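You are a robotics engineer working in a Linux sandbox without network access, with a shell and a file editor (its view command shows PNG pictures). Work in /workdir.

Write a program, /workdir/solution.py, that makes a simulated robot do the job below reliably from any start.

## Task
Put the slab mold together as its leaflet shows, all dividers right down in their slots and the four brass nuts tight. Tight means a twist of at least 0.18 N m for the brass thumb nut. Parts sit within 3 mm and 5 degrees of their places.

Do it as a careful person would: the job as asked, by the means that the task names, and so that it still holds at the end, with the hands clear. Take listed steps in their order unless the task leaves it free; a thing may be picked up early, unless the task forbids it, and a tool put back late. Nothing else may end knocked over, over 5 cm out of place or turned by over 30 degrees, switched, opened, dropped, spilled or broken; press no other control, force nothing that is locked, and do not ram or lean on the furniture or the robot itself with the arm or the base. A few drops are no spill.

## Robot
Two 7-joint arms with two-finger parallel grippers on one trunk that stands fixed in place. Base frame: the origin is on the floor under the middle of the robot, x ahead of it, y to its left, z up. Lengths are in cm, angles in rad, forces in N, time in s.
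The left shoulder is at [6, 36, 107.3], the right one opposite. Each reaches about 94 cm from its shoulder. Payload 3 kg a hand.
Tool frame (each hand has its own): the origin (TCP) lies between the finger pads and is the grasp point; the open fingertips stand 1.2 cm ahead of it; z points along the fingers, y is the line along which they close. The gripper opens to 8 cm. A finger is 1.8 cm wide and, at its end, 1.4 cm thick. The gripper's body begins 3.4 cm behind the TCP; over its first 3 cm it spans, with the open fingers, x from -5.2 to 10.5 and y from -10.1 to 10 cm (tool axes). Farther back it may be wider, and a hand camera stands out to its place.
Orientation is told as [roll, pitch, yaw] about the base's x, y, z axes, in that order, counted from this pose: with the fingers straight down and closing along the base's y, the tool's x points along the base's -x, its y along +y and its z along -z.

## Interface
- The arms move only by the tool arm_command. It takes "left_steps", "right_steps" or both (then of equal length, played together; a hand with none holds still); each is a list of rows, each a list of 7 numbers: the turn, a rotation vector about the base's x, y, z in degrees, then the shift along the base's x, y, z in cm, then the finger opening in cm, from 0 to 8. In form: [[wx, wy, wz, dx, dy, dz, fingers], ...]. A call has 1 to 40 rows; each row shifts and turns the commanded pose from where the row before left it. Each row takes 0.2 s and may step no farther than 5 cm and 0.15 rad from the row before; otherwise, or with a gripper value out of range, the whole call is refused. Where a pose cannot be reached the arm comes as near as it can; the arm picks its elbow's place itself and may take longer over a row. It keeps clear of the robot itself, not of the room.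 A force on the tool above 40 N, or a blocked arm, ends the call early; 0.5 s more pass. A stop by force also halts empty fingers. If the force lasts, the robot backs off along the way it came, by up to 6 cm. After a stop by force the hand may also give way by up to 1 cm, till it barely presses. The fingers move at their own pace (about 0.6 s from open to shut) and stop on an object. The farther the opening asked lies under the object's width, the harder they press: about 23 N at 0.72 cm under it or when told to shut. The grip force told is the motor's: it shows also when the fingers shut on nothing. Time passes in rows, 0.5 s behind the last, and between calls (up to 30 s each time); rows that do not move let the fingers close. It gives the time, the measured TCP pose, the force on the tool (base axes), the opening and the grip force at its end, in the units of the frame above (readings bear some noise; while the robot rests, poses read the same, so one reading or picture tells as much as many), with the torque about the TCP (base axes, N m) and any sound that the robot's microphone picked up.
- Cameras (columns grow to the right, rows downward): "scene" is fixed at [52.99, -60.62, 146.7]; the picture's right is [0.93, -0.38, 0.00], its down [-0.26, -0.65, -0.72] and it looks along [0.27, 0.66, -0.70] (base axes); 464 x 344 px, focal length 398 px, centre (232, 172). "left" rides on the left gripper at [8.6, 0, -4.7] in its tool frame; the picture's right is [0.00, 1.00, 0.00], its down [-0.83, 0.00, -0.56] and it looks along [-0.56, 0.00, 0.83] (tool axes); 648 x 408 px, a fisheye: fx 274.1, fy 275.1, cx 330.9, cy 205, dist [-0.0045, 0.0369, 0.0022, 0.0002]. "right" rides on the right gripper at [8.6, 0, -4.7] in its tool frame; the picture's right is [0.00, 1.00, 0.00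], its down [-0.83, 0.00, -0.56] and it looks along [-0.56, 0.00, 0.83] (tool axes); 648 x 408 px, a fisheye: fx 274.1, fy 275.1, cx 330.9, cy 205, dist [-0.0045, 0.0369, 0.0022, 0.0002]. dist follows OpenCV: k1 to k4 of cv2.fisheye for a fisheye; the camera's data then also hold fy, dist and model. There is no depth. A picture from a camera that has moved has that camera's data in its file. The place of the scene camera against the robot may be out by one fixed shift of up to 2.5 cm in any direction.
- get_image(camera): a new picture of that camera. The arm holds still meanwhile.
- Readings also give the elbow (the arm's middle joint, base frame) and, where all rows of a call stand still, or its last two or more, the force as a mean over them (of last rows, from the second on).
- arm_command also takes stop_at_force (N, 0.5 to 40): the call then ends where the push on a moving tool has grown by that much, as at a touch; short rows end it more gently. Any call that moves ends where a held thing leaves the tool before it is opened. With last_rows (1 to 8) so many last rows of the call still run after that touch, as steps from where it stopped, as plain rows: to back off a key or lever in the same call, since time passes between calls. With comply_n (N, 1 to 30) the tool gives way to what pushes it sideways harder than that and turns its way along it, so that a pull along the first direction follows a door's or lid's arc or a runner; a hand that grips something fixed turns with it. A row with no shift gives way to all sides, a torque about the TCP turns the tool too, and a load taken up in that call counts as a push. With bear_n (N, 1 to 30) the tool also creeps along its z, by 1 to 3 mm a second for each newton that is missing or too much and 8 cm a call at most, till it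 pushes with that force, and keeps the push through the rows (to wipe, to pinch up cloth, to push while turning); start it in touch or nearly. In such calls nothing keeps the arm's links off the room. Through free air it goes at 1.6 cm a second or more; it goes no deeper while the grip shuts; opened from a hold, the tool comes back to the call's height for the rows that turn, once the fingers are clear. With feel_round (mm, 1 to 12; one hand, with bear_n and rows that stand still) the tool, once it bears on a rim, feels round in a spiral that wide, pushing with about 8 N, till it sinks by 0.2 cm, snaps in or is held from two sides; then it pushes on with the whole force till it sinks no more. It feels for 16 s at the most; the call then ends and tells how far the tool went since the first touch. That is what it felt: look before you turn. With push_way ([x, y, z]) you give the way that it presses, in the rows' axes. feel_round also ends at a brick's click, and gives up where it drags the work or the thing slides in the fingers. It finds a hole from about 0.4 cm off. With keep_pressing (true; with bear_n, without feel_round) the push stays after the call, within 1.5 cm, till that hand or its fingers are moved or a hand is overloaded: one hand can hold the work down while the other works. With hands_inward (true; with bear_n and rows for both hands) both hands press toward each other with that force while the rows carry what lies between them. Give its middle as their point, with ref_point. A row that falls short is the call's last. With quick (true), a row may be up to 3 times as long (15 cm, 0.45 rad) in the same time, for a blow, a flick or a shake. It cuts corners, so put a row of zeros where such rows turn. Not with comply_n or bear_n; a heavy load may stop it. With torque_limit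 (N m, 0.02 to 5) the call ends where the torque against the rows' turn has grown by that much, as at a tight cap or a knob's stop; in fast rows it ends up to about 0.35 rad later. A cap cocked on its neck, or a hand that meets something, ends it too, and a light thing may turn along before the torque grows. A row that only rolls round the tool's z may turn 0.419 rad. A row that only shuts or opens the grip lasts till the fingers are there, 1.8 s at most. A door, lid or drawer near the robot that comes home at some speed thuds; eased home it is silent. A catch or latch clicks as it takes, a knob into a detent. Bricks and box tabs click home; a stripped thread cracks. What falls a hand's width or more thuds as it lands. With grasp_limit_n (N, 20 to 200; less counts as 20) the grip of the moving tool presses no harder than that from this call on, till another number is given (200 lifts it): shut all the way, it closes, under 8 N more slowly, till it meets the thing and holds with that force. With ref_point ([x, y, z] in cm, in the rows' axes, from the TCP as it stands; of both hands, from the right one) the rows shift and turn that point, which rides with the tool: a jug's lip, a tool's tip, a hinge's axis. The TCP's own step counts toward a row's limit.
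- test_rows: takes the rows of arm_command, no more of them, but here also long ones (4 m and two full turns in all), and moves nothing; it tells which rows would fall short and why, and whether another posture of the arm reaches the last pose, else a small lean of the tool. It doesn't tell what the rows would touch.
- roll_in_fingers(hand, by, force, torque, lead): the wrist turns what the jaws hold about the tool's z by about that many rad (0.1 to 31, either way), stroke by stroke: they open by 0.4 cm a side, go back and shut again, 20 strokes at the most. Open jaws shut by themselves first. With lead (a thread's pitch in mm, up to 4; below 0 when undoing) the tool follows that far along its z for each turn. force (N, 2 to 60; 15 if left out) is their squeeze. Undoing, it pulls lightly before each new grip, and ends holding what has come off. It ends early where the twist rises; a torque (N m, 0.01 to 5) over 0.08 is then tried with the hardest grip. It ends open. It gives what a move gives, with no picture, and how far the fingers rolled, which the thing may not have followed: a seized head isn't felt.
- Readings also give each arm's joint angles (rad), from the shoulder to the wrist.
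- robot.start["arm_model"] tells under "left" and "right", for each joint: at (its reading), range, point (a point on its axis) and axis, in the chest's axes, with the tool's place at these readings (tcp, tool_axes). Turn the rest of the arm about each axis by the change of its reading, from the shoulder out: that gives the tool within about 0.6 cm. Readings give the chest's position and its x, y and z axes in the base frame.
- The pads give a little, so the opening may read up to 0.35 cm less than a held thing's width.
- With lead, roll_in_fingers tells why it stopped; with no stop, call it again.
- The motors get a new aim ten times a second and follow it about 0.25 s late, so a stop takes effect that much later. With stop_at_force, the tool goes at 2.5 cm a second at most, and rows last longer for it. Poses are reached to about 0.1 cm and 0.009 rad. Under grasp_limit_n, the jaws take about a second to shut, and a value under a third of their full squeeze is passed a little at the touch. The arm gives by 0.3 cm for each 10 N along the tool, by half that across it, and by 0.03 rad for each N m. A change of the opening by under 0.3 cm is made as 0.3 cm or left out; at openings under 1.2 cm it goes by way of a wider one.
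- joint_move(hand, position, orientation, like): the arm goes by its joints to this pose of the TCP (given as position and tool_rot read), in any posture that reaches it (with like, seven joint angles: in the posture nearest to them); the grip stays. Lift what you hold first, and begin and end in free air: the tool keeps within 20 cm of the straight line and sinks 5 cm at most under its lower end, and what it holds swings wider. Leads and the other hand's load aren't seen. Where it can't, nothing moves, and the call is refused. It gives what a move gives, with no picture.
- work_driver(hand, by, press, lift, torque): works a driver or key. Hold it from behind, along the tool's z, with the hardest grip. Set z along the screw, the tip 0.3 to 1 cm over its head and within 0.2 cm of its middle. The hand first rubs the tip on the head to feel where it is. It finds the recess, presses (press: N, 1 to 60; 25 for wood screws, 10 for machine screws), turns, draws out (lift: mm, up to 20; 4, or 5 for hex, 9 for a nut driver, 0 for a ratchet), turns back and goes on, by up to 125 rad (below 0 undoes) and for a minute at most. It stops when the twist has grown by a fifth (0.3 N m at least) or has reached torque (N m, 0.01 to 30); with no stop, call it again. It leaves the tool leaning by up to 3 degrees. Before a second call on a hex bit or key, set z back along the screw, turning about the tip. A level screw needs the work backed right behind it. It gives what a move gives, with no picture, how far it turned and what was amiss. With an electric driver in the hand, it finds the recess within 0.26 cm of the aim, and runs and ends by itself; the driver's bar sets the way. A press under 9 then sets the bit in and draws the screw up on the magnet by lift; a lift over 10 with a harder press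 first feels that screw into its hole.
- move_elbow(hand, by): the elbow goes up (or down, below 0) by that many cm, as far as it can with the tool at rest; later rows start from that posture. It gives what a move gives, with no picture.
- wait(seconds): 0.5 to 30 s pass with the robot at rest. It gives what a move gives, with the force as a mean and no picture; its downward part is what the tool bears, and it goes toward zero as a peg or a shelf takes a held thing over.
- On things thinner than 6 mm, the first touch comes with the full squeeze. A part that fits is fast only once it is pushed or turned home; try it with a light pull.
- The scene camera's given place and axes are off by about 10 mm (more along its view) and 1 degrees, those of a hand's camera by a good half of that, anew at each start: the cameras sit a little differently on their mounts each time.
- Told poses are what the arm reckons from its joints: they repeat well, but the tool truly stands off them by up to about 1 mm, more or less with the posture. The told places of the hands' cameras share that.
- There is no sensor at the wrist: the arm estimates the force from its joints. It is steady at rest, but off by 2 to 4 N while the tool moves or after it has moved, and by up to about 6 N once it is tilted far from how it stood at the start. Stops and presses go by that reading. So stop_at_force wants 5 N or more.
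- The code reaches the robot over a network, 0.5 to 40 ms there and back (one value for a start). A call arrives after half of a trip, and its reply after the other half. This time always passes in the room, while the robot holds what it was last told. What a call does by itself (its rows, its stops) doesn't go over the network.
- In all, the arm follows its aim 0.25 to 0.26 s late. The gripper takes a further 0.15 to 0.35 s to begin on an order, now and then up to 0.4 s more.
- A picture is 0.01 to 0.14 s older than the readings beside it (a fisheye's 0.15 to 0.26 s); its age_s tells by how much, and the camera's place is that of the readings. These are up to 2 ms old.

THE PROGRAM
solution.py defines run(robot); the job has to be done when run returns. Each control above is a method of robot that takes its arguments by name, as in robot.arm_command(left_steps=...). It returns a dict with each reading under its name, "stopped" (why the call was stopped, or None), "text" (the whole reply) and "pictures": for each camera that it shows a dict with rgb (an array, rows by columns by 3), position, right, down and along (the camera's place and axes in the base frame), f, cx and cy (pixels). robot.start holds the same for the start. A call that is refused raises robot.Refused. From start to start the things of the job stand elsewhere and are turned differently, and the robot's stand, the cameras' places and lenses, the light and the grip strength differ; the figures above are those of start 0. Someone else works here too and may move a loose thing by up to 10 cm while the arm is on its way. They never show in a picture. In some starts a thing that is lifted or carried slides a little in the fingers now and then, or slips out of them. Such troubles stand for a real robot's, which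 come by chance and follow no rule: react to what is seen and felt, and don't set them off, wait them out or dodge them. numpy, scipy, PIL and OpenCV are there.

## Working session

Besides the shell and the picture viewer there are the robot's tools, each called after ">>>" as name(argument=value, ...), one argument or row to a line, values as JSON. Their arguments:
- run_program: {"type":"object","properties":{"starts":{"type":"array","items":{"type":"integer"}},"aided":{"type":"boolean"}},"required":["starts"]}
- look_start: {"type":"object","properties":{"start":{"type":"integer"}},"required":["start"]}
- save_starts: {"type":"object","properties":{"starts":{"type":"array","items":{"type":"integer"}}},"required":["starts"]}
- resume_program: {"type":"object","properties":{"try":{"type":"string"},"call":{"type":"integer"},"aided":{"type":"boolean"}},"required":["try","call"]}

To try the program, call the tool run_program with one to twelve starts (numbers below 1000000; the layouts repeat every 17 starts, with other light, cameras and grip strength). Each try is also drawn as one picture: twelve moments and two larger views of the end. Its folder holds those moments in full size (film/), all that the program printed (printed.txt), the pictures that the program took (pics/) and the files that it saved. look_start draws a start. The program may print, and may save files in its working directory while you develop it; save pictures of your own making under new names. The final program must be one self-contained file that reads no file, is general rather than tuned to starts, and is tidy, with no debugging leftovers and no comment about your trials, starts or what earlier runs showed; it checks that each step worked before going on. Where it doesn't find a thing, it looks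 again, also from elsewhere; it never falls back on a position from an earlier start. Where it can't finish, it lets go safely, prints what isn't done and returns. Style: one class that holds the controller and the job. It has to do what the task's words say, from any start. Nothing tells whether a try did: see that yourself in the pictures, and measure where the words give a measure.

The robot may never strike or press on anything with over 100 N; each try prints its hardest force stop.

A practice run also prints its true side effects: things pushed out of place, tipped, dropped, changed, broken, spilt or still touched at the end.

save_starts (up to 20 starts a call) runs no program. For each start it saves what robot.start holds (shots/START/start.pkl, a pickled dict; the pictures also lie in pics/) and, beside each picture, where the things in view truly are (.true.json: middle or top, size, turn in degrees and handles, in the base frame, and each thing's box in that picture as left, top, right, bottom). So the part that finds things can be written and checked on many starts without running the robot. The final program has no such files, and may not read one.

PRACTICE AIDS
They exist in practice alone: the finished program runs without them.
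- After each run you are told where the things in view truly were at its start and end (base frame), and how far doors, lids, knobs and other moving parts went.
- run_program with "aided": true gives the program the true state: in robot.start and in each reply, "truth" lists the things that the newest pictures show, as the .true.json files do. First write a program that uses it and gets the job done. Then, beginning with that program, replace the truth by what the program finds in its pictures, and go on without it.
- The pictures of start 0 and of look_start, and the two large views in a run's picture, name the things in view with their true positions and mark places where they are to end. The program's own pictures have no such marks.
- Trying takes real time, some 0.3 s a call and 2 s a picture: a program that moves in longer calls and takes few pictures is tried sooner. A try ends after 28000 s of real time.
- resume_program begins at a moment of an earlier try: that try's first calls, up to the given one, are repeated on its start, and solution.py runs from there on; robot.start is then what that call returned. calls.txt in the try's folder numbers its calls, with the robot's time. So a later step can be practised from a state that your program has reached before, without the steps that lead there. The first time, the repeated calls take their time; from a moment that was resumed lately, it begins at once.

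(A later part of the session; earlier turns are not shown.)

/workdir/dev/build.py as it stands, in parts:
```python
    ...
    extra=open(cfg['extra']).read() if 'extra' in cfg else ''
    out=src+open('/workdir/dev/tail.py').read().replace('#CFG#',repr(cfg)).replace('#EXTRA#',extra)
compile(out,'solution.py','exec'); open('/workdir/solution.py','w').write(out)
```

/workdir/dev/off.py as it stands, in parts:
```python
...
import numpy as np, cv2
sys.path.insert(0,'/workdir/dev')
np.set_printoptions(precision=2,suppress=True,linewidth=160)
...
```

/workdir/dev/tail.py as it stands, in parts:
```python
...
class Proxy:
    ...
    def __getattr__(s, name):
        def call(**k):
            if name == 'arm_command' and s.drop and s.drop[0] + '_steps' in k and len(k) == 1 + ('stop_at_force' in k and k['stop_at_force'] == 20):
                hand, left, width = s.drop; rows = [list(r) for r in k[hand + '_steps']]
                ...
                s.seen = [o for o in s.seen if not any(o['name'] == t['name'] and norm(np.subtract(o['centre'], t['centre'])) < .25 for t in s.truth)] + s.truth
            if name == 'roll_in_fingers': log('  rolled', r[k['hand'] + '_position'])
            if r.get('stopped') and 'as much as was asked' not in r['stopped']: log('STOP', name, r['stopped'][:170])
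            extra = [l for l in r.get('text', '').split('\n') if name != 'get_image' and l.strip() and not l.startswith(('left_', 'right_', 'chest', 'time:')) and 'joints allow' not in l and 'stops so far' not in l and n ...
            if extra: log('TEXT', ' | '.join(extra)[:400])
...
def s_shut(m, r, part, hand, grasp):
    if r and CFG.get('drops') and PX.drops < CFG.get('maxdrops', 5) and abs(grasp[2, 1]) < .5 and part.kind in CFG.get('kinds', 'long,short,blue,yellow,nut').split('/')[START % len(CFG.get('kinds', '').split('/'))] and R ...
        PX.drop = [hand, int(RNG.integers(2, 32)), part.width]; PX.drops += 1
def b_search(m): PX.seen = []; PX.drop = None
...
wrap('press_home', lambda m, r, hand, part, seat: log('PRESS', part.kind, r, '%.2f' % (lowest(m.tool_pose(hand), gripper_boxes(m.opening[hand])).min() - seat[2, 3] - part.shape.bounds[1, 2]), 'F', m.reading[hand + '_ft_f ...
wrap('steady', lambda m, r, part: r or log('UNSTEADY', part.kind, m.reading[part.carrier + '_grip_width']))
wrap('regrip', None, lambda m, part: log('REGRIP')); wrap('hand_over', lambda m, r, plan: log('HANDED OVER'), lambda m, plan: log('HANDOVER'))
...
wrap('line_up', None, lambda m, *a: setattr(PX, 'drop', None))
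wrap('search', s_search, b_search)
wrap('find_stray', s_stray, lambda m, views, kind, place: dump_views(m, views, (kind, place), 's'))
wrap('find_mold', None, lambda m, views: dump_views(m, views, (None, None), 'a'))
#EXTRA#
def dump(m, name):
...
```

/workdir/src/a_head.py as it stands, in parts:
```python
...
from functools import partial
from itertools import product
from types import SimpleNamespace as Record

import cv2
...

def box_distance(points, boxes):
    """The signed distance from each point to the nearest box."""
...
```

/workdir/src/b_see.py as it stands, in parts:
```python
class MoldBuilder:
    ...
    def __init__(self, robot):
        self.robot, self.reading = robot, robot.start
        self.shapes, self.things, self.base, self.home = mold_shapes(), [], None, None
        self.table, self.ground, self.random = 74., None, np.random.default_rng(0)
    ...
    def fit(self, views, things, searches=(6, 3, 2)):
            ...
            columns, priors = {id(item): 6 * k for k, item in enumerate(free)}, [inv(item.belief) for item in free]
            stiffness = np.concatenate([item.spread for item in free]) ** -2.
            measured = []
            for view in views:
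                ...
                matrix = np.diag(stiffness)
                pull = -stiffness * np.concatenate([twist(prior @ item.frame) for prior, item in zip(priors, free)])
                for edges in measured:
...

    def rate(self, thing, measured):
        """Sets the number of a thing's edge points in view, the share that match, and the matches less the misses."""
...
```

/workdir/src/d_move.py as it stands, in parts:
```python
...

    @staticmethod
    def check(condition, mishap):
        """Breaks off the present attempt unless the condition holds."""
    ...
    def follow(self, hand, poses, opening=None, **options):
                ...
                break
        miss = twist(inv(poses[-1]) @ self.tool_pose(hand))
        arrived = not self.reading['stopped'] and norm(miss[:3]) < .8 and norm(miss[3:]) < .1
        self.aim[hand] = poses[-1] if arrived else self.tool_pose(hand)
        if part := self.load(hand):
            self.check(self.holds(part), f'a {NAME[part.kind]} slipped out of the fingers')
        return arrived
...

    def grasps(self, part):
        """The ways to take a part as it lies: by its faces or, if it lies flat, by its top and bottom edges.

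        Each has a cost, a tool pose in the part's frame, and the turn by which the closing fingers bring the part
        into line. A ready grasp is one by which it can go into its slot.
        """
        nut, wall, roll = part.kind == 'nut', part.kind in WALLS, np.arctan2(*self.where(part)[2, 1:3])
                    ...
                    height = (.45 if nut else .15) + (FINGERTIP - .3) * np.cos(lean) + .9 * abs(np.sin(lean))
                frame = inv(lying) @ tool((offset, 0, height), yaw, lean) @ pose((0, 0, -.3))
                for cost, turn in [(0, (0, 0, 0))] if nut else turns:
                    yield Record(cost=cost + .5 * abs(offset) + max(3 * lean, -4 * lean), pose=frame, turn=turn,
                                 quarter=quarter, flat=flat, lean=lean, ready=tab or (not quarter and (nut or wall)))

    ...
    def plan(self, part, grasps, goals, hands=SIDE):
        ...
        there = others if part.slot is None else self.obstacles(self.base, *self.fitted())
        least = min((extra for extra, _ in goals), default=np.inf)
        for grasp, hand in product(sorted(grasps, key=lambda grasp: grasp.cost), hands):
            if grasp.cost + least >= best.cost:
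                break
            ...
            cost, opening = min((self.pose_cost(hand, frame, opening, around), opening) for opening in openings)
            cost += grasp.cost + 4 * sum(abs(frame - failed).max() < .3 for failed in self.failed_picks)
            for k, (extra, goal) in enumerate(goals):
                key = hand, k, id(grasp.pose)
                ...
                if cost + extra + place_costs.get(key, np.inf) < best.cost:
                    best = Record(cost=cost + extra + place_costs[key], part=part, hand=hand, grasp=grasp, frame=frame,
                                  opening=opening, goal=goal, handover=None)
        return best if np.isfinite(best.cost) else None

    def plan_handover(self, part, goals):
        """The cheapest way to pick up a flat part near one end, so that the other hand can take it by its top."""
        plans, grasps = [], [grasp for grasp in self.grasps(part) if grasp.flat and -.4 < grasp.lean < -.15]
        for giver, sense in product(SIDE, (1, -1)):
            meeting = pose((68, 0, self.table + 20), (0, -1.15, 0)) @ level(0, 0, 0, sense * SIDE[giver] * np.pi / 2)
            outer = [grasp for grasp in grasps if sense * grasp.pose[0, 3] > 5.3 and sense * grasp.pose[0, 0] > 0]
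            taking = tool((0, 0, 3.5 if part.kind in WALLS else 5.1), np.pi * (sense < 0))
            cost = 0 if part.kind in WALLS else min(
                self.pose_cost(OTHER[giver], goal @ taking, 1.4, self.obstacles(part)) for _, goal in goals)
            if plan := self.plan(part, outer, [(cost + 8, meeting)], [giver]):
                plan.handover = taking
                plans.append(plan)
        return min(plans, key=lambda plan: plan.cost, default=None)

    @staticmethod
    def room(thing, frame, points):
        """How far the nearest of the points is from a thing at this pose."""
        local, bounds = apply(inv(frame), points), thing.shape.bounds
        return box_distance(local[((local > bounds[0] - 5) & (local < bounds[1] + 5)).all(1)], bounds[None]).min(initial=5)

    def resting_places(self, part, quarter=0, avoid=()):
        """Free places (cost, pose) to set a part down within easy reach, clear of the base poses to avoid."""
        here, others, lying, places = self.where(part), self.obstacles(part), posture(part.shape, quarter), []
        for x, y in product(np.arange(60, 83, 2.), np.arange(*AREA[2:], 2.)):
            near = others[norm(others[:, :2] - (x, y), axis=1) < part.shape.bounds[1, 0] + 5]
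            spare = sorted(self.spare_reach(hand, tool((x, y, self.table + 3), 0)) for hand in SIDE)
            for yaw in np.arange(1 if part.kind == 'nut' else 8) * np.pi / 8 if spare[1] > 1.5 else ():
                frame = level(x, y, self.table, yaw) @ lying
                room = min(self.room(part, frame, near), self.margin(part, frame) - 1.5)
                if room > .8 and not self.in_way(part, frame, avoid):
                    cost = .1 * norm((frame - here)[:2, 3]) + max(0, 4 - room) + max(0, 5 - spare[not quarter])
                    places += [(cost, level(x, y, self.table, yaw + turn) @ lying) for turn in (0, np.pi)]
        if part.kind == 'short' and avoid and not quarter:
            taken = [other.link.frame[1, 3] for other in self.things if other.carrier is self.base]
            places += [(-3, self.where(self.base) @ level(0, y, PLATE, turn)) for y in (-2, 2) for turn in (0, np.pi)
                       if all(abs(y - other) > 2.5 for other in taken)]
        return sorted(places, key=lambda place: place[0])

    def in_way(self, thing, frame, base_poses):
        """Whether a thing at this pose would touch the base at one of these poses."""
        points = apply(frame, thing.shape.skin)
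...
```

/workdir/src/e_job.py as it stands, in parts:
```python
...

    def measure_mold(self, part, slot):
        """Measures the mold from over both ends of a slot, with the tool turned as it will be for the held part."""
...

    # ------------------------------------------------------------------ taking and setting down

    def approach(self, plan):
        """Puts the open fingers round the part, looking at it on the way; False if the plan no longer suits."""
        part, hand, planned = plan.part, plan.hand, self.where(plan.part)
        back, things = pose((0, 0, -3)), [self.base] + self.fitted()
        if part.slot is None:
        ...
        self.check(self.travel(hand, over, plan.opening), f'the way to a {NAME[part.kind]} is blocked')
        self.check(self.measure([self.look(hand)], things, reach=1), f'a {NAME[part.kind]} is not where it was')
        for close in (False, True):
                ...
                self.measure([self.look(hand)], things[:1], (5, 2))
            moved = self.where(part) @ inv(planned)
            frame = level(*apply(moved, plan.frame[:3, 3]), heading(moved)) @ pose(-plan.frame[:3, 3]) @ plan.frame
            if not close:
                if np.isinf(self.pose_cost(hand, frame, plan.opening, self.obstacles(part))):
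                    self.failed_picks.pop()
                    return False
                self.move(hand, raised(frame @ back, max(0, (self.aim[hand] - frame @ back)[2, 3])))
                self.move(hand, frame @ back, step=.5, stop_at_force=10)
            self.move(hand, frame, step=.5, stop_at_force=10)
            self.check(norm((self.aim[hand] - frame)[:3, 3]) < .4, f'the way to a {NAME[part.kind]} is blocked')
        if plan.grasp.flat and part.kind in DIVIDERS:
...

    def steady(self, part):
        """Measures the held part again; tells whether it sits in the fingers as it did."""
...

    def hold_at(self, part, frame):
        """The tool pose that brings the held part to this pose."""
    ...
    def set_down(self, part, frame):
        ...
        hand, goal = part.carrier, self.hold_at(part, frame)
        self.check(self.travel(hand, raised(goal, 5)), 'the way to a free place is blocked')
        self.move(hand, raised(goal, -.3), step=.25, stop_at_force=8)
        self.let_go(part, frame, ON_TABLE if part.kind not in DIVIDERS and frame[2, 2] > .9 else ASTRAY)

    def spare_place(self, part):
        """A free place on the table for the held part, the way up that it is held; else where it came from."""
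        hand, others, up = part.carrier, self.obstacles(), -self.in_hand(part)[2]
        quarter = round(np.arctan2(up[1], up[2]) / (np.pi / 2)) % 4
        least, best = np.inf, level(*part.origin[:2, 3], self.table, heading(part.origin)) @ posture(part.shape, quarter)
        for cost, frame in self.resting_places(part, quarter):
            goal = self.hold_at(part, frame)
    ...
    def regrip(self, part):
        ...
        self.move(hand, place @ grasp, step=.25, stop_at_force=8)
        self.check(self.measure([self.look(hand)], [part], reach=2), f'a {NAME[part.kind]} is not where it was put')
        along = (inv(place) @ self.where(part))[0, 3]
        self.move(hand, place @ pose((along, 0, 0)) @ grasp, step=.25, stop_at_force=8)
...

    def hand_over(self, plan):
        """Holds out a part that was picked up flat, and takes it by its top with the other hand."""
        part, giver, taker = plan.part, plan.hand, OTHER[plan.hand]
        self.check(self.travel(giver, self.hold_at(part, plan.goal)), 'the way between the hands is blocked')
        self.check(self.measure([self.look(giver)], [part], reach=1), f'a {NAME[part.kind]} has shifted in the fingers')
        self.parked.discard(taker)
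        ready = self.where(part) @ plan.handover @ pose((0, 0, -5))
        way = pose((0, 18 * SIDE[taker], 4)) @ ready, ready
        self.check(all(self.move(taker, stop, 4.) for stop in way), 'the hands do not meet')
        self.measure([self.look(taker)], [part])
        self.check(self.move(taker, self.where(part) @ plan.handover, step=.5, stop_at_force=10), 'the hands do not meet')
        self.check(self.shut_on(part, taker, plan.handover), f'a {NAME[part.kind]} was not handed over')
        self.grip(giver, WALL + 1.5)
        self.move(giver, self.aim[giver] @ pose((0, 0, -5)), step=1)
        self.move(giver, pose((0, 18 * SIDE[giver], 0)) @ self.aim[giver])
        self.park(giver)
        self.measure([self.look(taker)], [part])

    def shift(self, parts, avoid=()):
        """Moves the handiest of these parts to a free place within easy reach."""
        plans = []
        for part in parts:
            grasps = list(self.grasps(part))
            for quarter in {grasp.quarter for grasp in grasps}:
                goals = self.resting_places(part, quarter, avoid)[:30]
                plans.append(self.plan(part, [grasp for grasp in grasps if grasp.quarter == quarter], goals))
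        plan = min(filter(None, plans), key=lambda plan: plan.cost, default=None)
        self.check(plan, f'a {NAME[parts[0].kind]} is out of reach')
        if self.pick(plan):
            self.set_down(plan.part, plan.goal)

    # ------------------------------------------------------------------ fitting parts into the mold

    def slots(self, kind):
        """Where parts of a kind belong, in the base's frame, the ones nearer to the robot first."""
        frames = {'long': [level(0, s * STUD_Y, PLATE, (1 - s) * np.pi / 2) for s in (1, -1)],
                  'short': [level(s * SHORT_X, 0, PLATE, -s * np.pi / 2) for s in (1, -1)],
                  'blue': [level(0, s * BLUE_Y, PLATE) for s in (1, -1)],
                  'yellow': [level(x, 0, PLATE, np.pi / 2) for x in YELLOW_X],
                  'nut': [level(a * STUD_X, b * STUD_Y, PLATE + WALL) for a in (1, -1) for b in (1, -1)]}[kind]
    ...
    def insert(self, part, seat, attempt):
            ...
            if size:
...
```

```bash
cd /workdir && cp -r src src_v3 && cat > /tmp/e1.py <<'E'
import sys; sys.path.insert(0,'/workdir/dev')
from ed import F
with F('src/a_head.py') as f:
    f.rep('''def box_distance(points, boxes):''','''def quarter_of(up):
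    """The number of quarter turns about its length at which a part lies, given the upward direction in its axes."""
    return round(np.arctan2(up[1], up[2]) / (np.pi / 2)) % 4


def cheapest(plans):
    return min((plan for plan in plans if plan and np.isfinite(plan.cost)), key=lambda plan: plan.cost, default=None)


def box_distance(points, boxes):''')
with F('src/b_see.py') as f:
    f.rep("self.shapes, self.things, self.base, self.home = mold_shapes(), [], None, None",
          "self.shapes, self.things = mold_shapes(), []\n        self.base = self.home = self.work_place = None")
    f.rep('''            stiffness = np.concatenate([item.spread for item in free]) ** -2.
''','''            stiffness = np.ravel([item.spread for item in free]) ** -2.
''')
    f.rep("pull = -stiffness * np.concatenate([twist(prior @ item.frame) for prior, item in zip(priors, free)])",
          "pull = -stiffness * np.ravel([twist(prior @ item.frame) for prior, item in zip(priors, free)])")
    f.rep('''    def rate(self, thing, measured):''','''    def turned_round(self, part, view):
        """Whether a wall that was just measured shows its grooves on the other side; its pose is then corrected."""
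        if part.kind not in WALLS or part.slot is not None:
            return False
        known, support = part.link, part.support
        part.link = link(known.frame @ pose(turn=(0, 0, np.pi)), known.spread)
        self.fit([view], [part], (5, 3, 2))
        if part.support < support + 10:
            part.link = known
        return part.link is not known

    def rate(self, thing, measured):''')
with F('src/d_move.py') as f:
    f.rep('''        miss = twist(inv(poses[-1]) @ self.tool_pose(hand))
        arrived = not self.reading['stopped'] and norm(miss[:3]) < .8 and norm(miss[3:]) < .1
        self.aim[hand] = poses[-1] if arrived else self.tool_pose(hand)
''','''        miss = twist(inv(poses[-1]) @ self.tool_pose(hand))
        arrived = not self.reading['stopped'] and norm(miss[:3]) < .6 and norm(miss[3:]) < .1
        pressing = options and not self.reading['stopped'] and 'out of reach' not in self.reading['text']
        self.aim[hand] = poses[-1] if arrived or pressing else self.tool_pose(hand)
''')
    f.rep('''        Each has a cost, a tool pose in the part's frame, and the turn by which the closing fingers bring the part
        into line. A ready grasp is one by which it can go into its slot.
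''','''        Each has a cost, a tool pose in the part's frame, and the turn by which the closing fingers bring the part
        into line. By a ready grasp it can go into its slot; an outer one leaves its top free for the other hand.
''')
    f.rep('''                frame = inv(lying) @ tool((offset, 0, height), yaw, lean) @ pose((0, 0, -.3))
''','''                frame = inv(lying) @ tool((offset, 0, height), yaw, lean) @ pose((0, 0, -.3))
                outer = flat and -.4 < lean < -.15 and frame[0, 3] * np.sign(frame[0, 0]) > 5.3
''')
    f.rep('''                                 quarter=quarter, flat=flat, lean=lean, ready=tab or (not quarter and (nut or wall)))''',
          '''                                 quarter=quarter, flat=flat, lean=lean, outer=outer,
                                 ready=tab or (not quarter and (nut or wall)))''')
    f.rep('''        least = min((extra for extra, _ in goals), default=np.inf)
''','''        least = min((extra for extra, _ in goals), default=np.inf)
        covered = part.slot is None and any(self.room(part, raised(here, height), others) < 0 for height in range(2, 8))
''')
    f.rep('''        return best if np.isfinite(best.cost) else None
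''','''        best.cost += 25 * covered
        return cheapest([best])
''')
    f.between('''    def plan_handover(self''','''    @staticmethod
    def room(''','''    def plan_handover(self, part, goals):
        """The cheapest way to pick up a flat part near one end and pass it to the hand that sets it at a goal."""
        plans, grasps, others = [], [grasp for grasp in self.grasps(part) if grasp.outer], self.obstacles(part)
        for giver, sense in product(SIDE, (1, -1)):
            meeting = pose((68, 0, self.table + 20), (0, -1.15, 0)) @ level(0, 0, 0, sense * SIDE[giver] * np.pi / 2)
            plan = self.plan(part, [grasp for grasp in grasps if sense * grasp.pose[0, 3] > 0], [(8, meeting)], [giver])
            offsets, height = (np.arange(3) * STRIDE[part.kind], 3.5) if part.kind in WALLS else ([0], 5.1)
            for offset, (extra, goal) in product(offsets, goals) if plan else ():
                grasp = tool((-sense * offset, 0, height), np.pi * (sense < 0))
                cost = extra + offset + self.pose_cost(OTHER[giver], goal @ grasp, self.span(part, grasp, .9), others)
                plans.append(Record(**{**vars(plan), 'cost': plan.cost + cost, 'goal': goal,
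                                       'handover': Record(hand=OTHER[giver], meeting=meeting, pose=grasp)}))
        return cheapest(plans)

    def handling(self, part, quarter):
        """A function that tells how awkward it is to go on with the part from a pose at which it rests."""
        others, grasps = self.obstacles(part), self.grasps(self.thing(part.kind, posture(part.shape, quarter)))
        grasps = [(grasp.cost + 15 * (not grasp.ready and not grasp.outer), grasp.pose) for grasp in grasps
                  if norm(grasp.turn) < .01 and (grasp.outer or grasp.cost < .1)]
        opening = self.span(part, grasps[0][1], .9)
        return lambda frame: min(40, *(cost + self.pose_cost(hand, frame @ grasp, opening, others)
                                       for (cost, grasp), hand in product(grasps, SIDE)))

    def plan_shift(self, part, avoid):
        """The cheapest way to carry a part to a free place, lying as it does."""
        grasps, plans = list(self.grasps(part)), []
        for quarter in {grasp.quarter for grasp in grasps}:
            goals, handling = self.resting_places(part, quarter, avoid), self.handling(part, quarter)
            if quarter % 2:
                goals = sorted(((cost + handling(frame), frame) for cost, frame in goals), key=lambda goal: goal[0])
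            plans.append(self.plan(part, [grasp for grasp in grasps if grasp.quarter == quarter], goals[:30]))
        return cheapest(plans)

    def plan_drag(self, part):
        """The cheapest way to press the shut fingers on a part and draw it to a place where it can be taken."""
        here, others, quarter = self.where(part), self.obstacles(part), quarter_of(self.where(part)[2])
        lying, skin, handling = posture(part.shape, quarter), apply(here, part.shape.skin), self.handling(part, quarter)
        middle, ways, best = here @ inv(lying), [], Record(cost=np.inf)
        for way in np.array(list(product(np.arange(-15, 15.1, 1.5), np.arange(-15, 15.1, 1.5), [0]))):
            goal = level(*(middle[:3, 3] + way)[:2], self.table, heading(here)) @ lying
            if 2 < norm(way) < 16 and self.margin(part, goal) > 1.5 and self.room(part, goal, others) > .5:
                shares = np.arange(.5, norm(way), .5) / norm(way)
                rubbing = sum(self.room(part, pose(share * way) @ here, others) < .25 for share in shares)
                ways.append((handling(goal) + .3 * norm(way) + rubbing, way, apply(goal, part.shape.skin)[:, 2].max()))
        ways = sorted(ways, key=lambda way: way[0])[:25]
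        for hand, along, turn, lean in product(SIDE, (0, -.35, .35, -.7, .7), np.arange(12) * np.pi / 6, (0, -.35, .35)):
            spot = apply(middle, (along * part.shape.bounds[1, 0], 0, 0))[:2]
            top = skin[norm(skin[:, :2] - spot, axis=1) < 1.5, 2].max(initial=self.table)
            frame = tool((*spot, top), heading(here) + turn, lean) @ pose((0, 0, -FINGERTIP))
            cost = 6 * abs(along) + 4 * abs(lean) + self.pose_cost(hand, frame, 0, others) + self.failures(frame)
            for extra, way, height in ways:
                if cost + extra < best.cost:
                    stops = (pose(share * (way + (0, 0, height - top))) @ frame for share in (.3, .65, 1))
                    total = cost + extra + max(self.pose_cost(hand, stop, 0, others) for stop in stops)
                    best = cheapest([best, Record(cost=total, part=part, hand=hand, frame=frame, way=way)]) or best
        return cheapest([best])

''')
    f.rep('''            cost += grasp.cost + 4 * sum(abs(frame - failed).max() < .3 for failed in self.failed_picks)
''','''            cost += grasp.cost + self.failures(frame)
''')
    f.rep('''    def grasps(self, part):''','''    def failures(self, frame):
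        """The cost of trying a tool pose again at which the hand has failed before."""
        return 4 * sum(abs(frame - failed).max() < .3 for failed in self.failed_picks)

    def grasps(self, part):''')
with F('src/e_job.py') as f:
    f.between('''    def measure_mold(self''','''    # ------------------------------------------------------------------ taking and''','''    def view_slot(self, kind, slot, hand, frame):
        """Pictures from over both ends of a slot, with the tool turned as it is at a pose."""
        over, views = self.overhead(hand, frame), []
        sight, eye = over[:3, :3] @ (-.37, 0, .93), (over @ self.mount[hand].frame)[:3, 3]
        ends = self.shapes[kind].bounds * (1, 0, 0) + (0, np.clip(inv(slot)[1, 3], -5, 5), WALL)
        for end in apply(self.where(self.base) @ slot, ends):
            shift = end + sight * (eye - end)[2] / sight[2] - eye
            self.check(self.travel(hand, self.within_reach(hand, pose(shift) @ over)), 'the way to the mold is blocked')
            views.append(self.look(hand))
        return views

    def measure_mold(self, views):
        self.check(self.measure(views, [self.base] + self.fitted()), 'the mold is not where it was')

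''')
    f.between('''        self.check(self.measure([self.look(hand)], things, reach=1)''','''            moved = self.where(part)''','''        view = self.look(hand)
        self.check(self.measure([view], things, reach=1), f'a {NAME[part.kind]} is not where it was')
        turned = self.turned_round(part, view)
        for close in (False, True):
            if close and not self.measure([self.look(hand)], things[:1], (5, 2)):
                self.check(things[0].match > .2, f'a {NAME[part.kind]} is not where it was')
''')
    f.rep("                if np.isinf(self.pose_cost(hand, frame, plan.opening, self.obstacles(part))):",
          "                if turned or np.isinf(self.pose_cost(hand, frame, plan.opening, self.obstacles(part))):")
    f.between('''    def steady(self''','''    def hold_at(''','''    def steady(self, part, view):
        """Measures the held part again; tells whether it sits in the fingers as it did."""
        frame = part.link.frame
        return self.measure([view], [part], (8, 4, 2)) and norm((part.link.frame - frame)[:3, 3]) < .25

''')
    f.rep('''        hand, others, up = part.carrier, self.obstacles(), -self.in_hand(part)[2]
        quarter = round(np.arctan2(up[1], up[2]) / (np.pi / 2)) % 4
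        least, best = np.inf, level(*part.origin[:2, 3], self.table, heading(part.origin)) @ posture(part.shape, quarter)
''','''        hand, others, quarter = part.carrier, self.obstacles(), quarter_of(-self.in_hand(part)[2])
        least, best = np.inf, part.origin
''')
    f.rep('''        self.check(self.measure([self.look(hand)], [part], reach=2), f'a {NAME[part.kind]} is not where it was put')
''','''        view = self.look(hand)
        self.check(self.measure([view], [part], reach=2), f'a {NAME[part.kind]} is not where it was put')
        self.check(not self.turned_round(part, view), f'a {NAME[part.kind]} stands the other way round')
''')
    f.between('''    def hand_over(self''','''    # ------------------------------------------------------------------ fitting parts''','''    def hand_over(self, plan):
        """Holds out a part that was picked up flat, and takes it by its top with the other hand."""
        part, giver, taker, grasp = plan.part, plan.hand, plan.handover.hand, plan.handover.pose
        self.check(self.travel(giver, self.hold_at(part, plan.handover.meeting)), 'the hands do not meet')
        self.check(self.measure([self.look(giver)], [part], reach=1), f'a {NAME[part.kind]} has shifted in the fingers')
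        self.parked.discard(taker)
        ready = self.where(part) @ grasp @ pose((0, 0, -5))
        way = pose((0, 18 * SIDE[taker], 4)) @ ready, ready
        self.check(all(self.move(taker, stop, 4.) for stop in way), 'the hands do not meet')
        self.measure([self.look(taker)], [part])
        self.check(self.move(taker, self.where(part) @ grasp, step=.5, stop_at_force=10), 'the hands do not meet')
        self.check(self.shut_on(part, taker, grasp), f'a {NAME[part.kind]} was not handed over')
        part.origin = plan.goal
        self.grip(giver, WALL + 1.5)
        self.move(giver, self.aim[giver] @ pose((0, 0, -5)), step=1)
        self.move(giver, pose((0, 18 * SIDE[giver], 0)) @ self.aim[giver])
        self.park(giver)
        self.measure([self.look(taker)], [part])

    def drag(self, plan):
        """Presses the shut fingers on a part, draws it over the table and looks where it has come to lie."""
        part, hand = plan.part, plan.hand
        self.failed_picks.append(plan.frame)
        self.check(self.travel(hand, self.overhead(hand, plan.frame), 0.), f'the way to a {NAME[part.kind]} is blocked')
        self.check(self.measure([self.look(hand)], [part]), f'a {NAME[part.kind]} is not where it was')
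        self.move(hand, raised(plan.frame, -1), step=.25, stop_at_force=6)
        self.move(hand, pose(plan.way) @ self.aim[hand], step=.25, bear_n=7, push_way=[0, 0, -1])
        self.forget(part)
        self.search()

    def shift(self, parts, avoid=()):
        """Moves the handiest of these parts to a better place: stood up, else carried as it lies, else dragged."""
        plan = (cheapest(self.plan_handover(part, self.resting_places(part, 0, avoid)[:60]) for part in parts
                         if part.kind in WALLS and quarter_of(self.where(part)[2]) % 2)
                or cheapest(self.plan_shift(part, avoid) for part in parts))
        if not plan:
            plan = cheapest(map(self.plan_drag, parts))
            self.check(plan, f'a {NAME[parts[0].kind]} is out of reach')
            self.drag(plan)
        elif self.pick(plan):
            self.set_down(plan.part, plan.goal)

''')
    f.rep('''        self.failed_picks.pop()
        return True

    def steady''','''        self.failed_picks.pop()
        if plan.handover:
            self.hand_over(plan)
        return True

    def steady''')
    f.between('''        for size in (.18, .27, .36, 0):''','''    def start_nut(''','''        for size in (.18, .27, .36, 0):
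            self.lower(part, raised(seat, -.2))
            if self.miss(part, seat)[:, 2].mean() < (.9 if size else 2.7):
                return True
            if size:
                self.wiggle(part, seat, size)
        return False

    def press_home(self, hand, part, seat):
        """Presses the middle of a part's top with one fingertip; tells whether it is right down."""
        top, grasp = part.shape.bounds[1, 2], inv(seat) @ self.aim[hand]
        tip = tool((0, 0, top), np.pi * (grasp[0, 0] > 0), np.arcsin(grasp[2, 0]))
        tip = tip @ pose((0, self.opening[hand] / 2 + .6, 0))
        tip = seat @ raised(tip, top - lowest(tip, gripper_boxes(self.opening[hand])).min())
        self.move(hand, raised(self.aim[hand], 3.5), step=.5)
        self.move(hand, raised(tip, (self.aim[hand] - tip)[2, 3]))
        for force in (10, 25):
            self.move(hand, raised(tip, -1.2), step=.15, stop_at_force=force)
            self.reading = self.robot.wait(seconds=.5)
            height = (self.tool_pose(hand) - tip)[2, 3]
            if abs(height) < .25:
                break
        return abs(height) < .25

''')
    f.between('''    def tighten(self''','''    # ------------------------------------------------------------------ moving the base''','''    def tighten(self, hand, slot):
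        """Runs a started nut down its stud; tells whether two strokes in a row met the torque that makes it tight."""
        stops = 0
        for call in range(12):
            self.reading = self.robot.roll_in_fingers(hand=hand, by=4 * np.pi if call else np.pi, force=23, lead=1,
                                                      torque=TIGHT if call < 8 else .85 * TIGHT)
            self.aim[hand], self.opening[hand] = self.tool_pose(hand), self.reading[hand + '_grip_width']
            stops = stops + 1 if 'torque' in (self.reading['stopped'] or '') else 0
            if stops == 2 and call > 1:
                return True
            self.measure([self.look(hand)], [self.base] + self.fitted(), (8, 4, 2))
            axis = apply(self.where(self.base) @ slot, (0, 0, .55 + FINGERTIP))
            self.move(hand, tool(axis, heading(self.aim[hand] @ DOWN)), step=.3, stop_at_force=10)
        return False

    def put_in(self, part, slot, views):
        """Starts the held part in its slot, as measured in these pictures, gripping it anew after each failure."""
        hand = part.carrier
        for attempt in range(4):
            if attempt or not part.matches:
                self.regrip(part)
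            goal = self.hold_at(part, self.where(self.base) @ slot)
            views = self.view_slot(part.kind, slot, hand, goal) if attempt else views
            self.check(self.travel(hand, self.overhead(hand, goal)), 'the way to the mold is blocked')
            view = self.look(hand)
            self.measure_mold([view])
            self.measure_mold(views)
            start = self.start_nut if part.kind == 'nut' else self.insert
            if self.steady(part, view) and start(part, self.seat(part, slot), attempt):
                return
        self.check(False, f'a {NAME[part.kind]} does not go in')

    def finish(self, hand, part, slot):
        """Tightens or presses home a part that is started in its slot, and checks how it sits."""
        if part.kind == 'nut':
            self.rest(part, self.base, self.where(self.base) @ slot, IN_MOLD)
            done = self.tighten(hand, slot)
        else:
            self.let_go(part, self.where(self.base) @ slot, IN_MOLD)
            done = self.press_home(hand, part, self.seat(part, slot))
        self.rise(hand)
        self.measure([self.look(hand)], [part, self.base] + self.fitted(), (8, 4, 2))
        self.park(*[hand] * (part.kind == 'nut'))
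        self.check(done and part.match > .2, f'a {NAME[part.kind]} is not home')
        part.slot = slot

    def fill(self, kind, slot):
        """One attempt to fill a slot; tells whether it is filled. What lies in the slot's way goes first."""
        if self.work_place is not None and not self.slide_base(self.work_place, 2.5):
            return False
        base, turns = self.where(self.base), {'blue': 2, 'yellow': 2, 'nut': 8}.get(kind, 1)
        goals = [(0, base @ slot @ pose(turn=(0, 0, 2 * np.pi * k / turns))) for k in range(turns)]
        empty = self.thing(kind, base @ slot)
        parts = [part for part in self.loose(*COUNT)
                 if self.room(empty, base @ slot, apply(self.where(part), part.shape.skin)) < .3] or self.loose(kind)
        self.check(parts, f'a {NAME[kind]} is not to be found')
        limit = .1 if kind == 'nut' else 3 if kind in WALLS else np.inf
        plan = cheapest(self.plan(part, [grasp for grasp in self.grasps(part) if grasp.ready and grasp.cost < limit], goals)
                        or self.plan_handover(part, goals) for part in parts if part.kind == kind)
        if not plan:
            self.shift(parts)
            return False
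        part, slot = plan.part, inv(base) @ plan.goal
        hand, grasp = (plan.handover.hand, plan.handover.pose) if plan.handover else (plan.hand, plan.grasp.pose)
        if kind == 'nut' and norm((self.where(part) - plan.goal)[:3, 3]) < 1:
            if not self.approach(plan):
                return False
        else:
            views = self.view_slot(kind, slot, hand, plan.goal @ grasp)
            self.measure_mold(views)
            if not self.pick(plan):
                return False
            self.put_in(part, slot, views)
        self.finish(hand, part, slot)
        return True

''')
    f.rep('''    # ------------------------------------------------------------------ the job
''','''    def draw_base(self):
        """One attempt to draw the base to where the arms reach all of it; tells whether it is there."""
        self.work_place = self.working_place()
        return self.slide_base(self.work_place, .6)

    # ------------------------------------------------------------------ the job
''')
    f.rep("lambda: self.slide_base(self.working_place(), .6)","self.draw_base")
    f.rep("for _ in range(24):","for _ in range(30):").rep("len(mishaps) == 8","len(mishaps) == 10")
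with F('src/d_move.py') as f:
    f.rep("offsets, height = (np.arange(3) * STRIDE[part.kind], 3.5) if part.kind in WALLS else ([0], 5.1)\n            for offset, (extra, goal) in product(offsets, goals) if plan else ():",
          "offsets, height = (np.arange(3) * STRIDE[part.kind], 3.5) if part.kind in WALLS else ([0], 5.1)\n            for offset, (extra, goal) in product(offsets, goals) if plan else ():")
E
python /tmp/e1.py && cat dev/off.py | head -20; grep -h "measure [TF][a-z]* [a-z]*\[B\]" runs/020_*/log.txt | awk '{print $5, $6}' | sed 's/m0\.\(.\)./\1/' | sort | uniq -c | tr '\n' ';'
```

```text
"""offline helpers: load the solution's class and feed it recorded views"""
import sys,glob,pickle,time,json
import numpy as np, cv2
sys.path.insert(0,'/workdir/dev')
np.set_printoptions(precision=2,suppress=True,linewidth=160)
src=''.join(open(f).read() for f in sorted(glob.glob('/workdir/src/[a-y]_*.py')))
if open('/workdir/dev/sol.py').read()!=src:
    import os; open('/tmp/sol%d'%os.getpid(),'w').write(src); os.system('cp /tmp/sol%d /workdir/dev/.s%d; mv /workdir/dev/.s%d /workdir/dev/sol.py'%((os.getpid(),)*3))
from sol import *
import sol
from lay import layout
class Fake:
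    def __init__(s,start): s.start=pickle.load(open(f'/workdir/shots/{start}/start.pkl','rb'))
    def wait(s,seconds): return s.d['read']
    def get_image(s,camera): return {'pictures':{camera:s.d['pic']}}
def survey(start):
    r=Fake(start); m=MoldBuilder(r); V=[]
    for d in pickle.load(open(f'/workdir/runs/007_start{start}/D.pkl','rb')): r.d=d; V.append(m.look(d['hand'],ARM_SPREAD))
    return m,V
def draw(view,measured,sc=2):
      2 blue[B] 4;      2 blue[B] 6;      3 blue[B] 7;     12 blue[B] 8;      4 blue[B] 9;      1 long[B] 5;      2 long[B] 6;      4 long[B] 7;      8 long[B] 8;     12 long[B] 9;      2 nut[B] 5;      1 nut[B] 6;      3 nut[B] 7;      1 short[B] 0;      2 short[B] 6;      8 short[B] 7;     24 short[B] 8;     15 short[B] 9;      6 yellow[B] 8;     29 yellow[B] 9;
```

```bash
cd /workdir && cat > /tmp/e2.py <<'E'
import sys; sys.path.insert(0,'/workdir/dev')
from ed import F
with F('src/d_move.py') as f:
    f.rep("others) < 0 for height in range(2, 8))","others) < .2 for height in range(2, 8))")
    f.rep('''                    best = Record(cost=cost + extra + place_costs[key], part=part, hand=hand, grasp=grasp, frame=frame,
                                  opening=opening, goal=goal, handover=None)''','''                    best = Record(cost=cost + extra + place_costs[key], part=part, start=here, goal=goal, hand=hand,
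                                  grasp=grasp, frame=frame, opening=opening, handover=None)''')
    f.between('''    def handling(self''','''    def plan_shift(''','''    def rated_places(self, part, quarter, places):
        """Adds to the cost of each place (cost, pose) how awkward it is to take the part from there; the best first."""
        others, rated = self.obstacles(part), []
        grasps = sorted(((grasp.cost + 15 * (not grasp.ready and not grasp.outer), grasp.pose)
                         for grasp in self.grasps(self.thing(part.kind, posture(part.shape, quarter)))
                         if norm(grasp.turn) < .01 and (grasp.outer or abs(grasp.lean) < .01)), key=itemgetter(0))
        openings = [self.span(part, grasp, .9) for _, grasp in grasps]
        for extra, frame in places:
            least, near = 40, others[norm(others[:, :2] - frame[:2, 3], axis=1) < 25]
            for ((cost, grasp), opening), hand in product(zip(grasps, openings), SIDE):
                if cost < least:
                    least = min(least, cost + self.pose_cost(hand, frame @ grasp, opening, near))
            rated.append((extra + least, frame))
        return sorted(rated, key=itemgetter(0))

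''')
    f.rep('''            goals, handling = self.resting_places(part, quarter, avoid), self.handling(part, quarter)
            if quarter % 2:
                goals = sorted(((cost + handling(frame), frame) for cost, frame in goals), key=lambda goal: goal[0])
''','''            goals = self.resting_places(part, quarter, avoid)
            goals = self.rated_places(part, quarter, goals) if quarter % 2 else goals
''')
    f.between('''    def plan_drag(self''','''    @staticmethod
    def room(''','''    def drag_places(self, part):
        """The free places (cost, pose) to which a part could be drawn over the table, the best first."""
        here, others, quarter, places = self.where(part), self.obstacles(part), quarter_of(self.where(part)[2]), []
        lying = posture(part.shape, quarter)
        for way in np.array(list(product(np.arange(-15, 15.1, 1.5), np.arange(-15, 15.1, 1.5), [0]))):
            goal = level(*((here @ inv(lying))[:2, 3] + way[:2]), self.table, heading(here)) @ lying
            if 2 < norm(way) < 16 and self.margin(part, goal) > 1.5 and self.room(part, goal, others) > .5:
                steps = np.outer(np.arange(.5, norm(way), .5), way / norm(way))
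                rubbing = sum(self.room(part, pose(step) @ here, others) < .25 for step in steps)
                places.append((.3 * norm(way) + rubbing, goal))
        return self.rated_places(part, quarter, places)

    def plan_drag(self, part):
        """The cheapest way to press the shut fingers on a part and draw it to a place where it can be taken."""
        here, others, goals, best = self.where(part), self.obstacles(part), self.drag_places(part)[:25], Record(cost=99)
        skin, middle = apply(here, part.shape.skin), min(WALL, part.shape.bounds[1, 2]) / 2
        for hand, along, turn, lean in product(SIDE, (0, -.35, .35, -.7, .7), np.arange(12) * np.pi / 6, (0, -.35, .35)):
            spot = along * part.shape.bounds[1, 0], 0, middle
            under = norm(skin[:, :2] - apply(here, spot)[:2], axis=1) < 1.5
            frame = tool((*apply(here, spot)[:2], skin[under, 2].max() + FINGERTIP), heading(here) + turn, lean)
            cost = 6 * abs(along) + 4 * abs(lean) + self.pose_cost(hand, frame, 0, others) + self.failures(frame)
            for extra, goal in goals:
                if cost + extra < best.cost:
                    way = (apply(goal, spot) - apply(here, spot)) * (1, 1, 0)
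                    fall = 0, 0, apply(goal, part.shape.skin)[:, 2].max() - skin[under, 2].max()
                    extra += max(self.pose_cost(hand, pose(share * (way + fall)) @ frame, 0, others)
                                 for share in (.3, .65, 1))
                    if cost + extra < best.cost:
                        best = Record(cost=cost + extra, part=part, hand=hand, frame=frame, way=way)
        return best if best.cost < 99 else None

''')
    f.rep("return sorted(places, key=lambda place: place[0])","return sorted(places, key=itemgetter(0))")
with F('src/a_head.py') as f:
    f.rep("from itertools import product\n","from itertools import product\nfrom operator import itemgetter\n")
with F('src/c_find.py') as f:
    f.rep("key=lambda place: place[0])","key=itemgetter(0))")
with F('src/e_job.py') as f:
    f.rep("min(places, key=lambda place: place[0])[1]","min(places, key=itemgetter(0))[1]")
    f.rep("part, hand, planned = plan.part, plan.hand, self.where(plan.part)\n        back, things =","part, hand = plan.part, plan.hand\n        back, things =")
    f.rep("self.where(part) @ inv(planned)","self.where(part) @ inv(plan.start)")
    f.rep("if stops == 2 and call > 1:","if stops > 1 and call > 1:")
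    f.rep('''        self.check(self.travel(hand, raised(goal, 5)), 'the way to a free place is blocked')
        self.move(hand, raised(goal, -.3), step=.25, stop_at_force=8)
        self.let_go(part, frame, ON_TABLE if part.kind not in DIVIDERS and frame[2, 2] > .9 else ASTRAY)
''','''        there = self.travel(hand, raised(goal, 5))
        self.move(hand, raised(self.aim[hand], (goal - self.aim[hand])[2, 3] - .3), step=.25, stop_at_force=8)
        self.let_go(part, frame, ON_TABLE if part.kind not in DIVIDERS and frame[2, 2] > .9 else ASTRAY)
        self.check(there, 'the way to a free place is blocked')
''')
    f.rep('''bear_n=7, push_way=[0, 0, -1])
''','''bear_n=7, push_way=[0, 0, -1])
        self.aim[hand] = self.tool_pose(hand)
''')
with F('dev/tail.py') as f:
    f.rep("lambda m, r, part: r or log('UNSTEADY'","lambda m, r, part, view: r or log('UNSTEADY'")
    f.rep("PX.drop = [hand, int(RNG.integers(2, 32)), part.width]","PX.drop = [hand, int(RNG.choice([RNG.integers(4, 12), RNG.integers(12, 16), RNG.integers(16, 22)], p=[.3, .45, .25])), part.width]")
    f.rep("wrap('search', s_search, b_search)","""wrap('search', s_search, b_search)
wrap('drag', None, lambda m, p: log('DRAG', p.part.kind, p.hand, 'cost %.1f' % p.cost, 'at', fm(p.frame[:3, 3]), 'lean %.0f' % (57.3 * p.frame[2, 0]), 'way', fm(p.way)))
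wrap('turned_round', lambda m, r, part, view: r and log('TURNED ROUND', part.kind, part.support))
wrap('tighten', lambda m, r, hand, slot: log('TIGHT', r))""")
    f.rep("if name == 'roll_in_fingers': log('  rolled', r[k['hand'] + '_position'])","if name == 'roll_in_fingers': log('  rolled', r[k['hand'] + '_position'], r[k['hand'] + '_ft_force'], r['text'][r['text'].find('fingers rolled'):][16:40].replace('\\n', ' '))")
    f.rep("and 'joints allow' not in l","and 'joints allow' not in l and not l.startswith(('fingers rolled', 'strokes'))")
    f.rep("if name == 'arm_command' and s.drop","if 'bear_n' in k and 'push_way' in k: s.after = True\n            if name == 'arm_command' and s.drop")
    f.rep("            if r.get('stopped') and 'as much","            if 'push_way' in k: log('  dragged to', [r[h + '_position'] for h in SIDE if h + '_steps' in k], [r[h + '_ft_force'] for h in SIDE if h + '_steps' in k])\n            if r.get('stopped') and 'as much")
    f.rep("if 'bear_n' in k and 'push_way' in k: s.after = True\n            ","")
    f.rep("'as much as was asked' not in r['stopped']","'as much as was asked' not in r['stopped'] and \"force's line\" not in r['stopped'][:60]")
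E
python /tmp/e2.py && cat > dev/t_stuck.py <<'E'
"""plans for the stuck states of earlier runs: t_stuck.py RUN_startS[:call]"""
import sys,os; sys.path.insert(0,'/workdir/dev')
from off import *
import builtins, __main__
def state(a):
    run,_,call=a.partition(':')
    f=f'/workdir/runs/{run}/cks{call}.pkl' if call else max(glob.glob(f'/workdir/runs/{run}/cks*.pkl'),key=lambda f:int(f.split('cks')[1][:-4]))
    class U(pickle.Unpickler):
        def find_class(s,mod,n): return super().find_class('sol' if mod in('solution','__main__') else mod,n)
    m=MoldBuilder.__new__(MoldBuilder); m.work_place=None; m.__dict__.update(U(open(f,'rb')).load()); m.shapes=mold_shapes()
    for t in m.things: t.shape=m.shapes[t.kind]
    return m
class Stop(Exception): pass
def fm(a): return '[' + ' '.join('%.1f' % x for x in np.ravel(a)) + ']'
if __name__=='__main__':
  for a in sys.argv[1:]:
    m=state(a); name,step=list(m.steps())[m._step]; out=[]; t0=time.time()
    def show(part): T=m.where(part); return '%s@%s h%.0f r%.0f'%(part.kind,fm(apply(T,(0,0,2 if part.kind!='nut' else .7))),np.degrees(heading(T)),np.degrees(np.arctan2(*T[2,1:3])))
    def pick(p):
        g=p.grasp; out.append('PICK %s %s c%.0f o%.0f l%.0f q%d%s -> %s h%.0f'%(show(p.part),p.hand,p.cost,g.pose[0,3],g.lean*57.3,g.quarter,' HANDOVER'*bool(p.handover),fm(p.goal[:3,3]),np.degrees(heading(p.goal)))); return True
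    def drag(p):
        out.append('DRAG %s %s c%.0f at %s lean%.0f way %s'%(show(p.part),p.hand,p.cost,fm(p.frame[:3,3]),57.3*p.frame[2,0],fm(p.way[:2])))
        h=m.where(p.part); L=posture(p.part.shape,quarter_of(h[2])); m.rest(p.part,None,level(*((h@inv(L))[:2,3]+p.way[:2]),m.table,heading(h))@L,ASTRAY)
    m.pick=pick; m.drag=drag; m.view_slot=lambda *a:[]; m.measure_mold=lambda v:0; m.put_in=lambda *a:0; m.finish=lambda *a:out.append('IN')
    m.set_down=lambda part,goal:m.rest(part,m.base if goal[2,3]>m.table+1.5 else None,goal,ASTRAY)
    def appr(p): raise Stop
    m.approach=appr
    try:
        for _ in range(6):
            if step(): break
    except InterruptedError as e: out.append('FAIL '+str(e))
    except Stop: out.append('SLIDE')
    print(a,name,'%.0fs'%(time.time()-t0),*out,sep='\n   ',flush=True)
E
export OMP_NUM_THREADS=1; python dev/t_stuck.py 020_start19 020_start28 020_start43 020_start6 020_start16:336 > /tmp/o1 2>&1 & python dev/t_stuck.py 020_start12 020_start35 020_start44 020_start24:1197 > /tmp/o2 2>&1; wait; cat /tmp/o1 /tmp/o2
```

```text
020_start19
   cross divider 4
   13s
   FAIL a cross divider is out of reach
020_start28
   cross divider 4
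   12s
   DRAG yellow@[69.1 -11.9 74.2] h178 r-90 right c5 at [69.1 -11.9 75.5] lean0 way [1.5 -3.0]
   PICK yellow@[70.6 -14.9 74.2] h178 r-90 left c14 o6 l-10 q3 HANDOVER -> [66.6 12.6 76.2] h0
   IN
020_start43
   cross divider 4
   9s
   FAIL a cross divider is out of reach
020_start6
   cross divider 4
   11s
   FAIL a cross divider is out of reach
020_start16:336
   long wall 2
   27s
   PICK long@[75.3 30.8 75.0] h-169 r-90 left c24 o0 l0 q3 -> [82.0 14.0 74.9] h90
   PICK long@[80.0 14.0 74.9] h90 r-90 left c22 o0 l0 q3 -> [82.0 14.0 74.9] h90
   PICK long@[80.0 14.0 74.9] h90 r-90 left c22 o0 l0 q3 -> [82.0 14.0 74.9] h90
   PICK long@[80.0 14.0 74.9] h90 r-90 left c22 o0 l0 q3 -> [82.0 14.0 74.9] h90
   PICK long@[80.0 14.0 74.9] h90 r-90 left c22 o0 l0 q3 -> [82.0 14.0 74.9] h90
   PICK long@[80.0 14.0 74.9] h90 r-90 left c22 o0 l0 q3 -> [82.0 14.0 74.9] h90
020_start12
   long divider 2
   7s
   FAIL a long divider is out of reach
020_start35
   drawing the base near
   59s
   DRAG short@[66.5 9.1 74.8] h107 r88 left c7 at [66.5 9.1 76.6] lean0 way [-3.0 0.0]
   DRAG short@[63.5 9.1 74.5] h107 r90 left c7 at [63.5 9.1 76.3] lean0 way [0.0 -3.0]
   DRAG short@[63.5 6.1 74.5] h107 r90 left c7 at [63.5 6.1 76.3] lean0 way [0.0 3.0]
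   DRAG short@[63.5 9.1 74.5] h107 r90 left c7 at [63.5 9.1 76.3] lean0 way [0.0 -3.0]
   DRAG short@[63.5 6.1 74.5] h107 r90 left c7 at [63.5 6.1 76.3] lean0 way [0.0 3.0]
   DRAG short@[63.5 9.1 74.5] h107 r90 left c7 at [63.5 9.1 76.3] lean0 way [0.0 -3.0]
020_start44
   nut 4
   17s
   FAIL a nut is out of reach
020_start24:1197
   cross divider 4
   44s
   PICK yellow@[81.0 -8.1 75.5] h-0 r-109 right c45 o3 l30 q3 -> [64.0 -14.0 74.1] h-90
   PICK yellow@[66.0 -14.0 74.1] h-90 r-90 right c12 o-3 l0 q3 -> [64.0 -14.0 74.1] h-90
   PICK yellow@[66.0 -14.0 74.1] h-90 r-90 right c12 o-3 l0 q3 -> [64.0 -14.0 74.1] h-90
   PICK yellow@[66.0 -14.0 74.1] h-90 r-90 right c12 o-3 l0 q3 -> [64.0 -14.0 74.1] h-90
   PICK yellow@[66.0 -14.0 74.1] h-90 r-90 right c12 o-3 l0 q3 -> [64.0 -14.0 74.1] h-90
   PICK yellow@[66.0 -14.0 74.1] h-90 r-90 right c12 o-3 l0 q3 -> [64.0 -14.0 74.1] h-90
```

```bash
cd /workdir && cat > dev/t_draw.py <<'E'
import sys; sys.path.insert(0,'/workdir/dev')
from t_stuck import *
def chart(m,sc=7,mark=()):
    im=np.full((int(42*sc),int(86*sc),3),255,np.uint8)
    P=lambda p:(int((52-p[1])*sc),int((95-p[0])*sc))
    cv2.polylines(im,[np.int32([P(p[0]) for p in m.ground])],True,(0,160,0))
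    for x in range(60,91,10): cv2.line(im,P((x,52)),P((x,-34)),(230,230,230)); cv2.putText(im,str(x),P((x,52)),0,.35,(0,0,0))
    for y in range(-30,51,10): cv2.line(im,P((54,y)),P((95,y)),(230,230,230)); cv2.putText(im,str(y),P((53.3,y)),0,.35,(0,0,0))
    pts=[(p,(150,150,150)) for p in m.clutter]
    col={'base':(220,220,200),'long':(40,70,140),'short':(60,90,170),'blue':(200,90,30),'yellow':(0,190,220),'nut':(0,120,255),'holder':(120,170,210)}
    for t in m.things: pts+=[(p,col[t.kind]) for p in apply(m.where(t),t.shape.skin)]
    for p,c in sorted(pts,key=lambda a:a[0][2]): cv2.circle(im,P(p),2 if c!=(150,150,150) else 3,c if c!=(150,150,150) else (int(220-14*(p[2]-74)),)*3,-1)
    for p in mark: cv2.circle(im,P(p),2,(0,0,255),-1)
    return im
if __name__=='__main__':
    ims=[]
    for a in sys.argv[1:]:
        im=chart(state(a)); cv2.putText(im,a,(200,12),0,.45,(0,0,0)); ims.append(im)
    ims+=[ims[0]*0]*(len(ims)%2)
    cv2.imwrite('/tmp/w.png',np.vstack([np.hstack(ims[i:i+2]) for i in range(0,len(ims),2)]))
E
python dev/t_draw.py 020_start19 020_start43 020_start6 020_start12 020_start35 020_start44 020_start24:1197 020_start16:336
```

```text
(no output)
```

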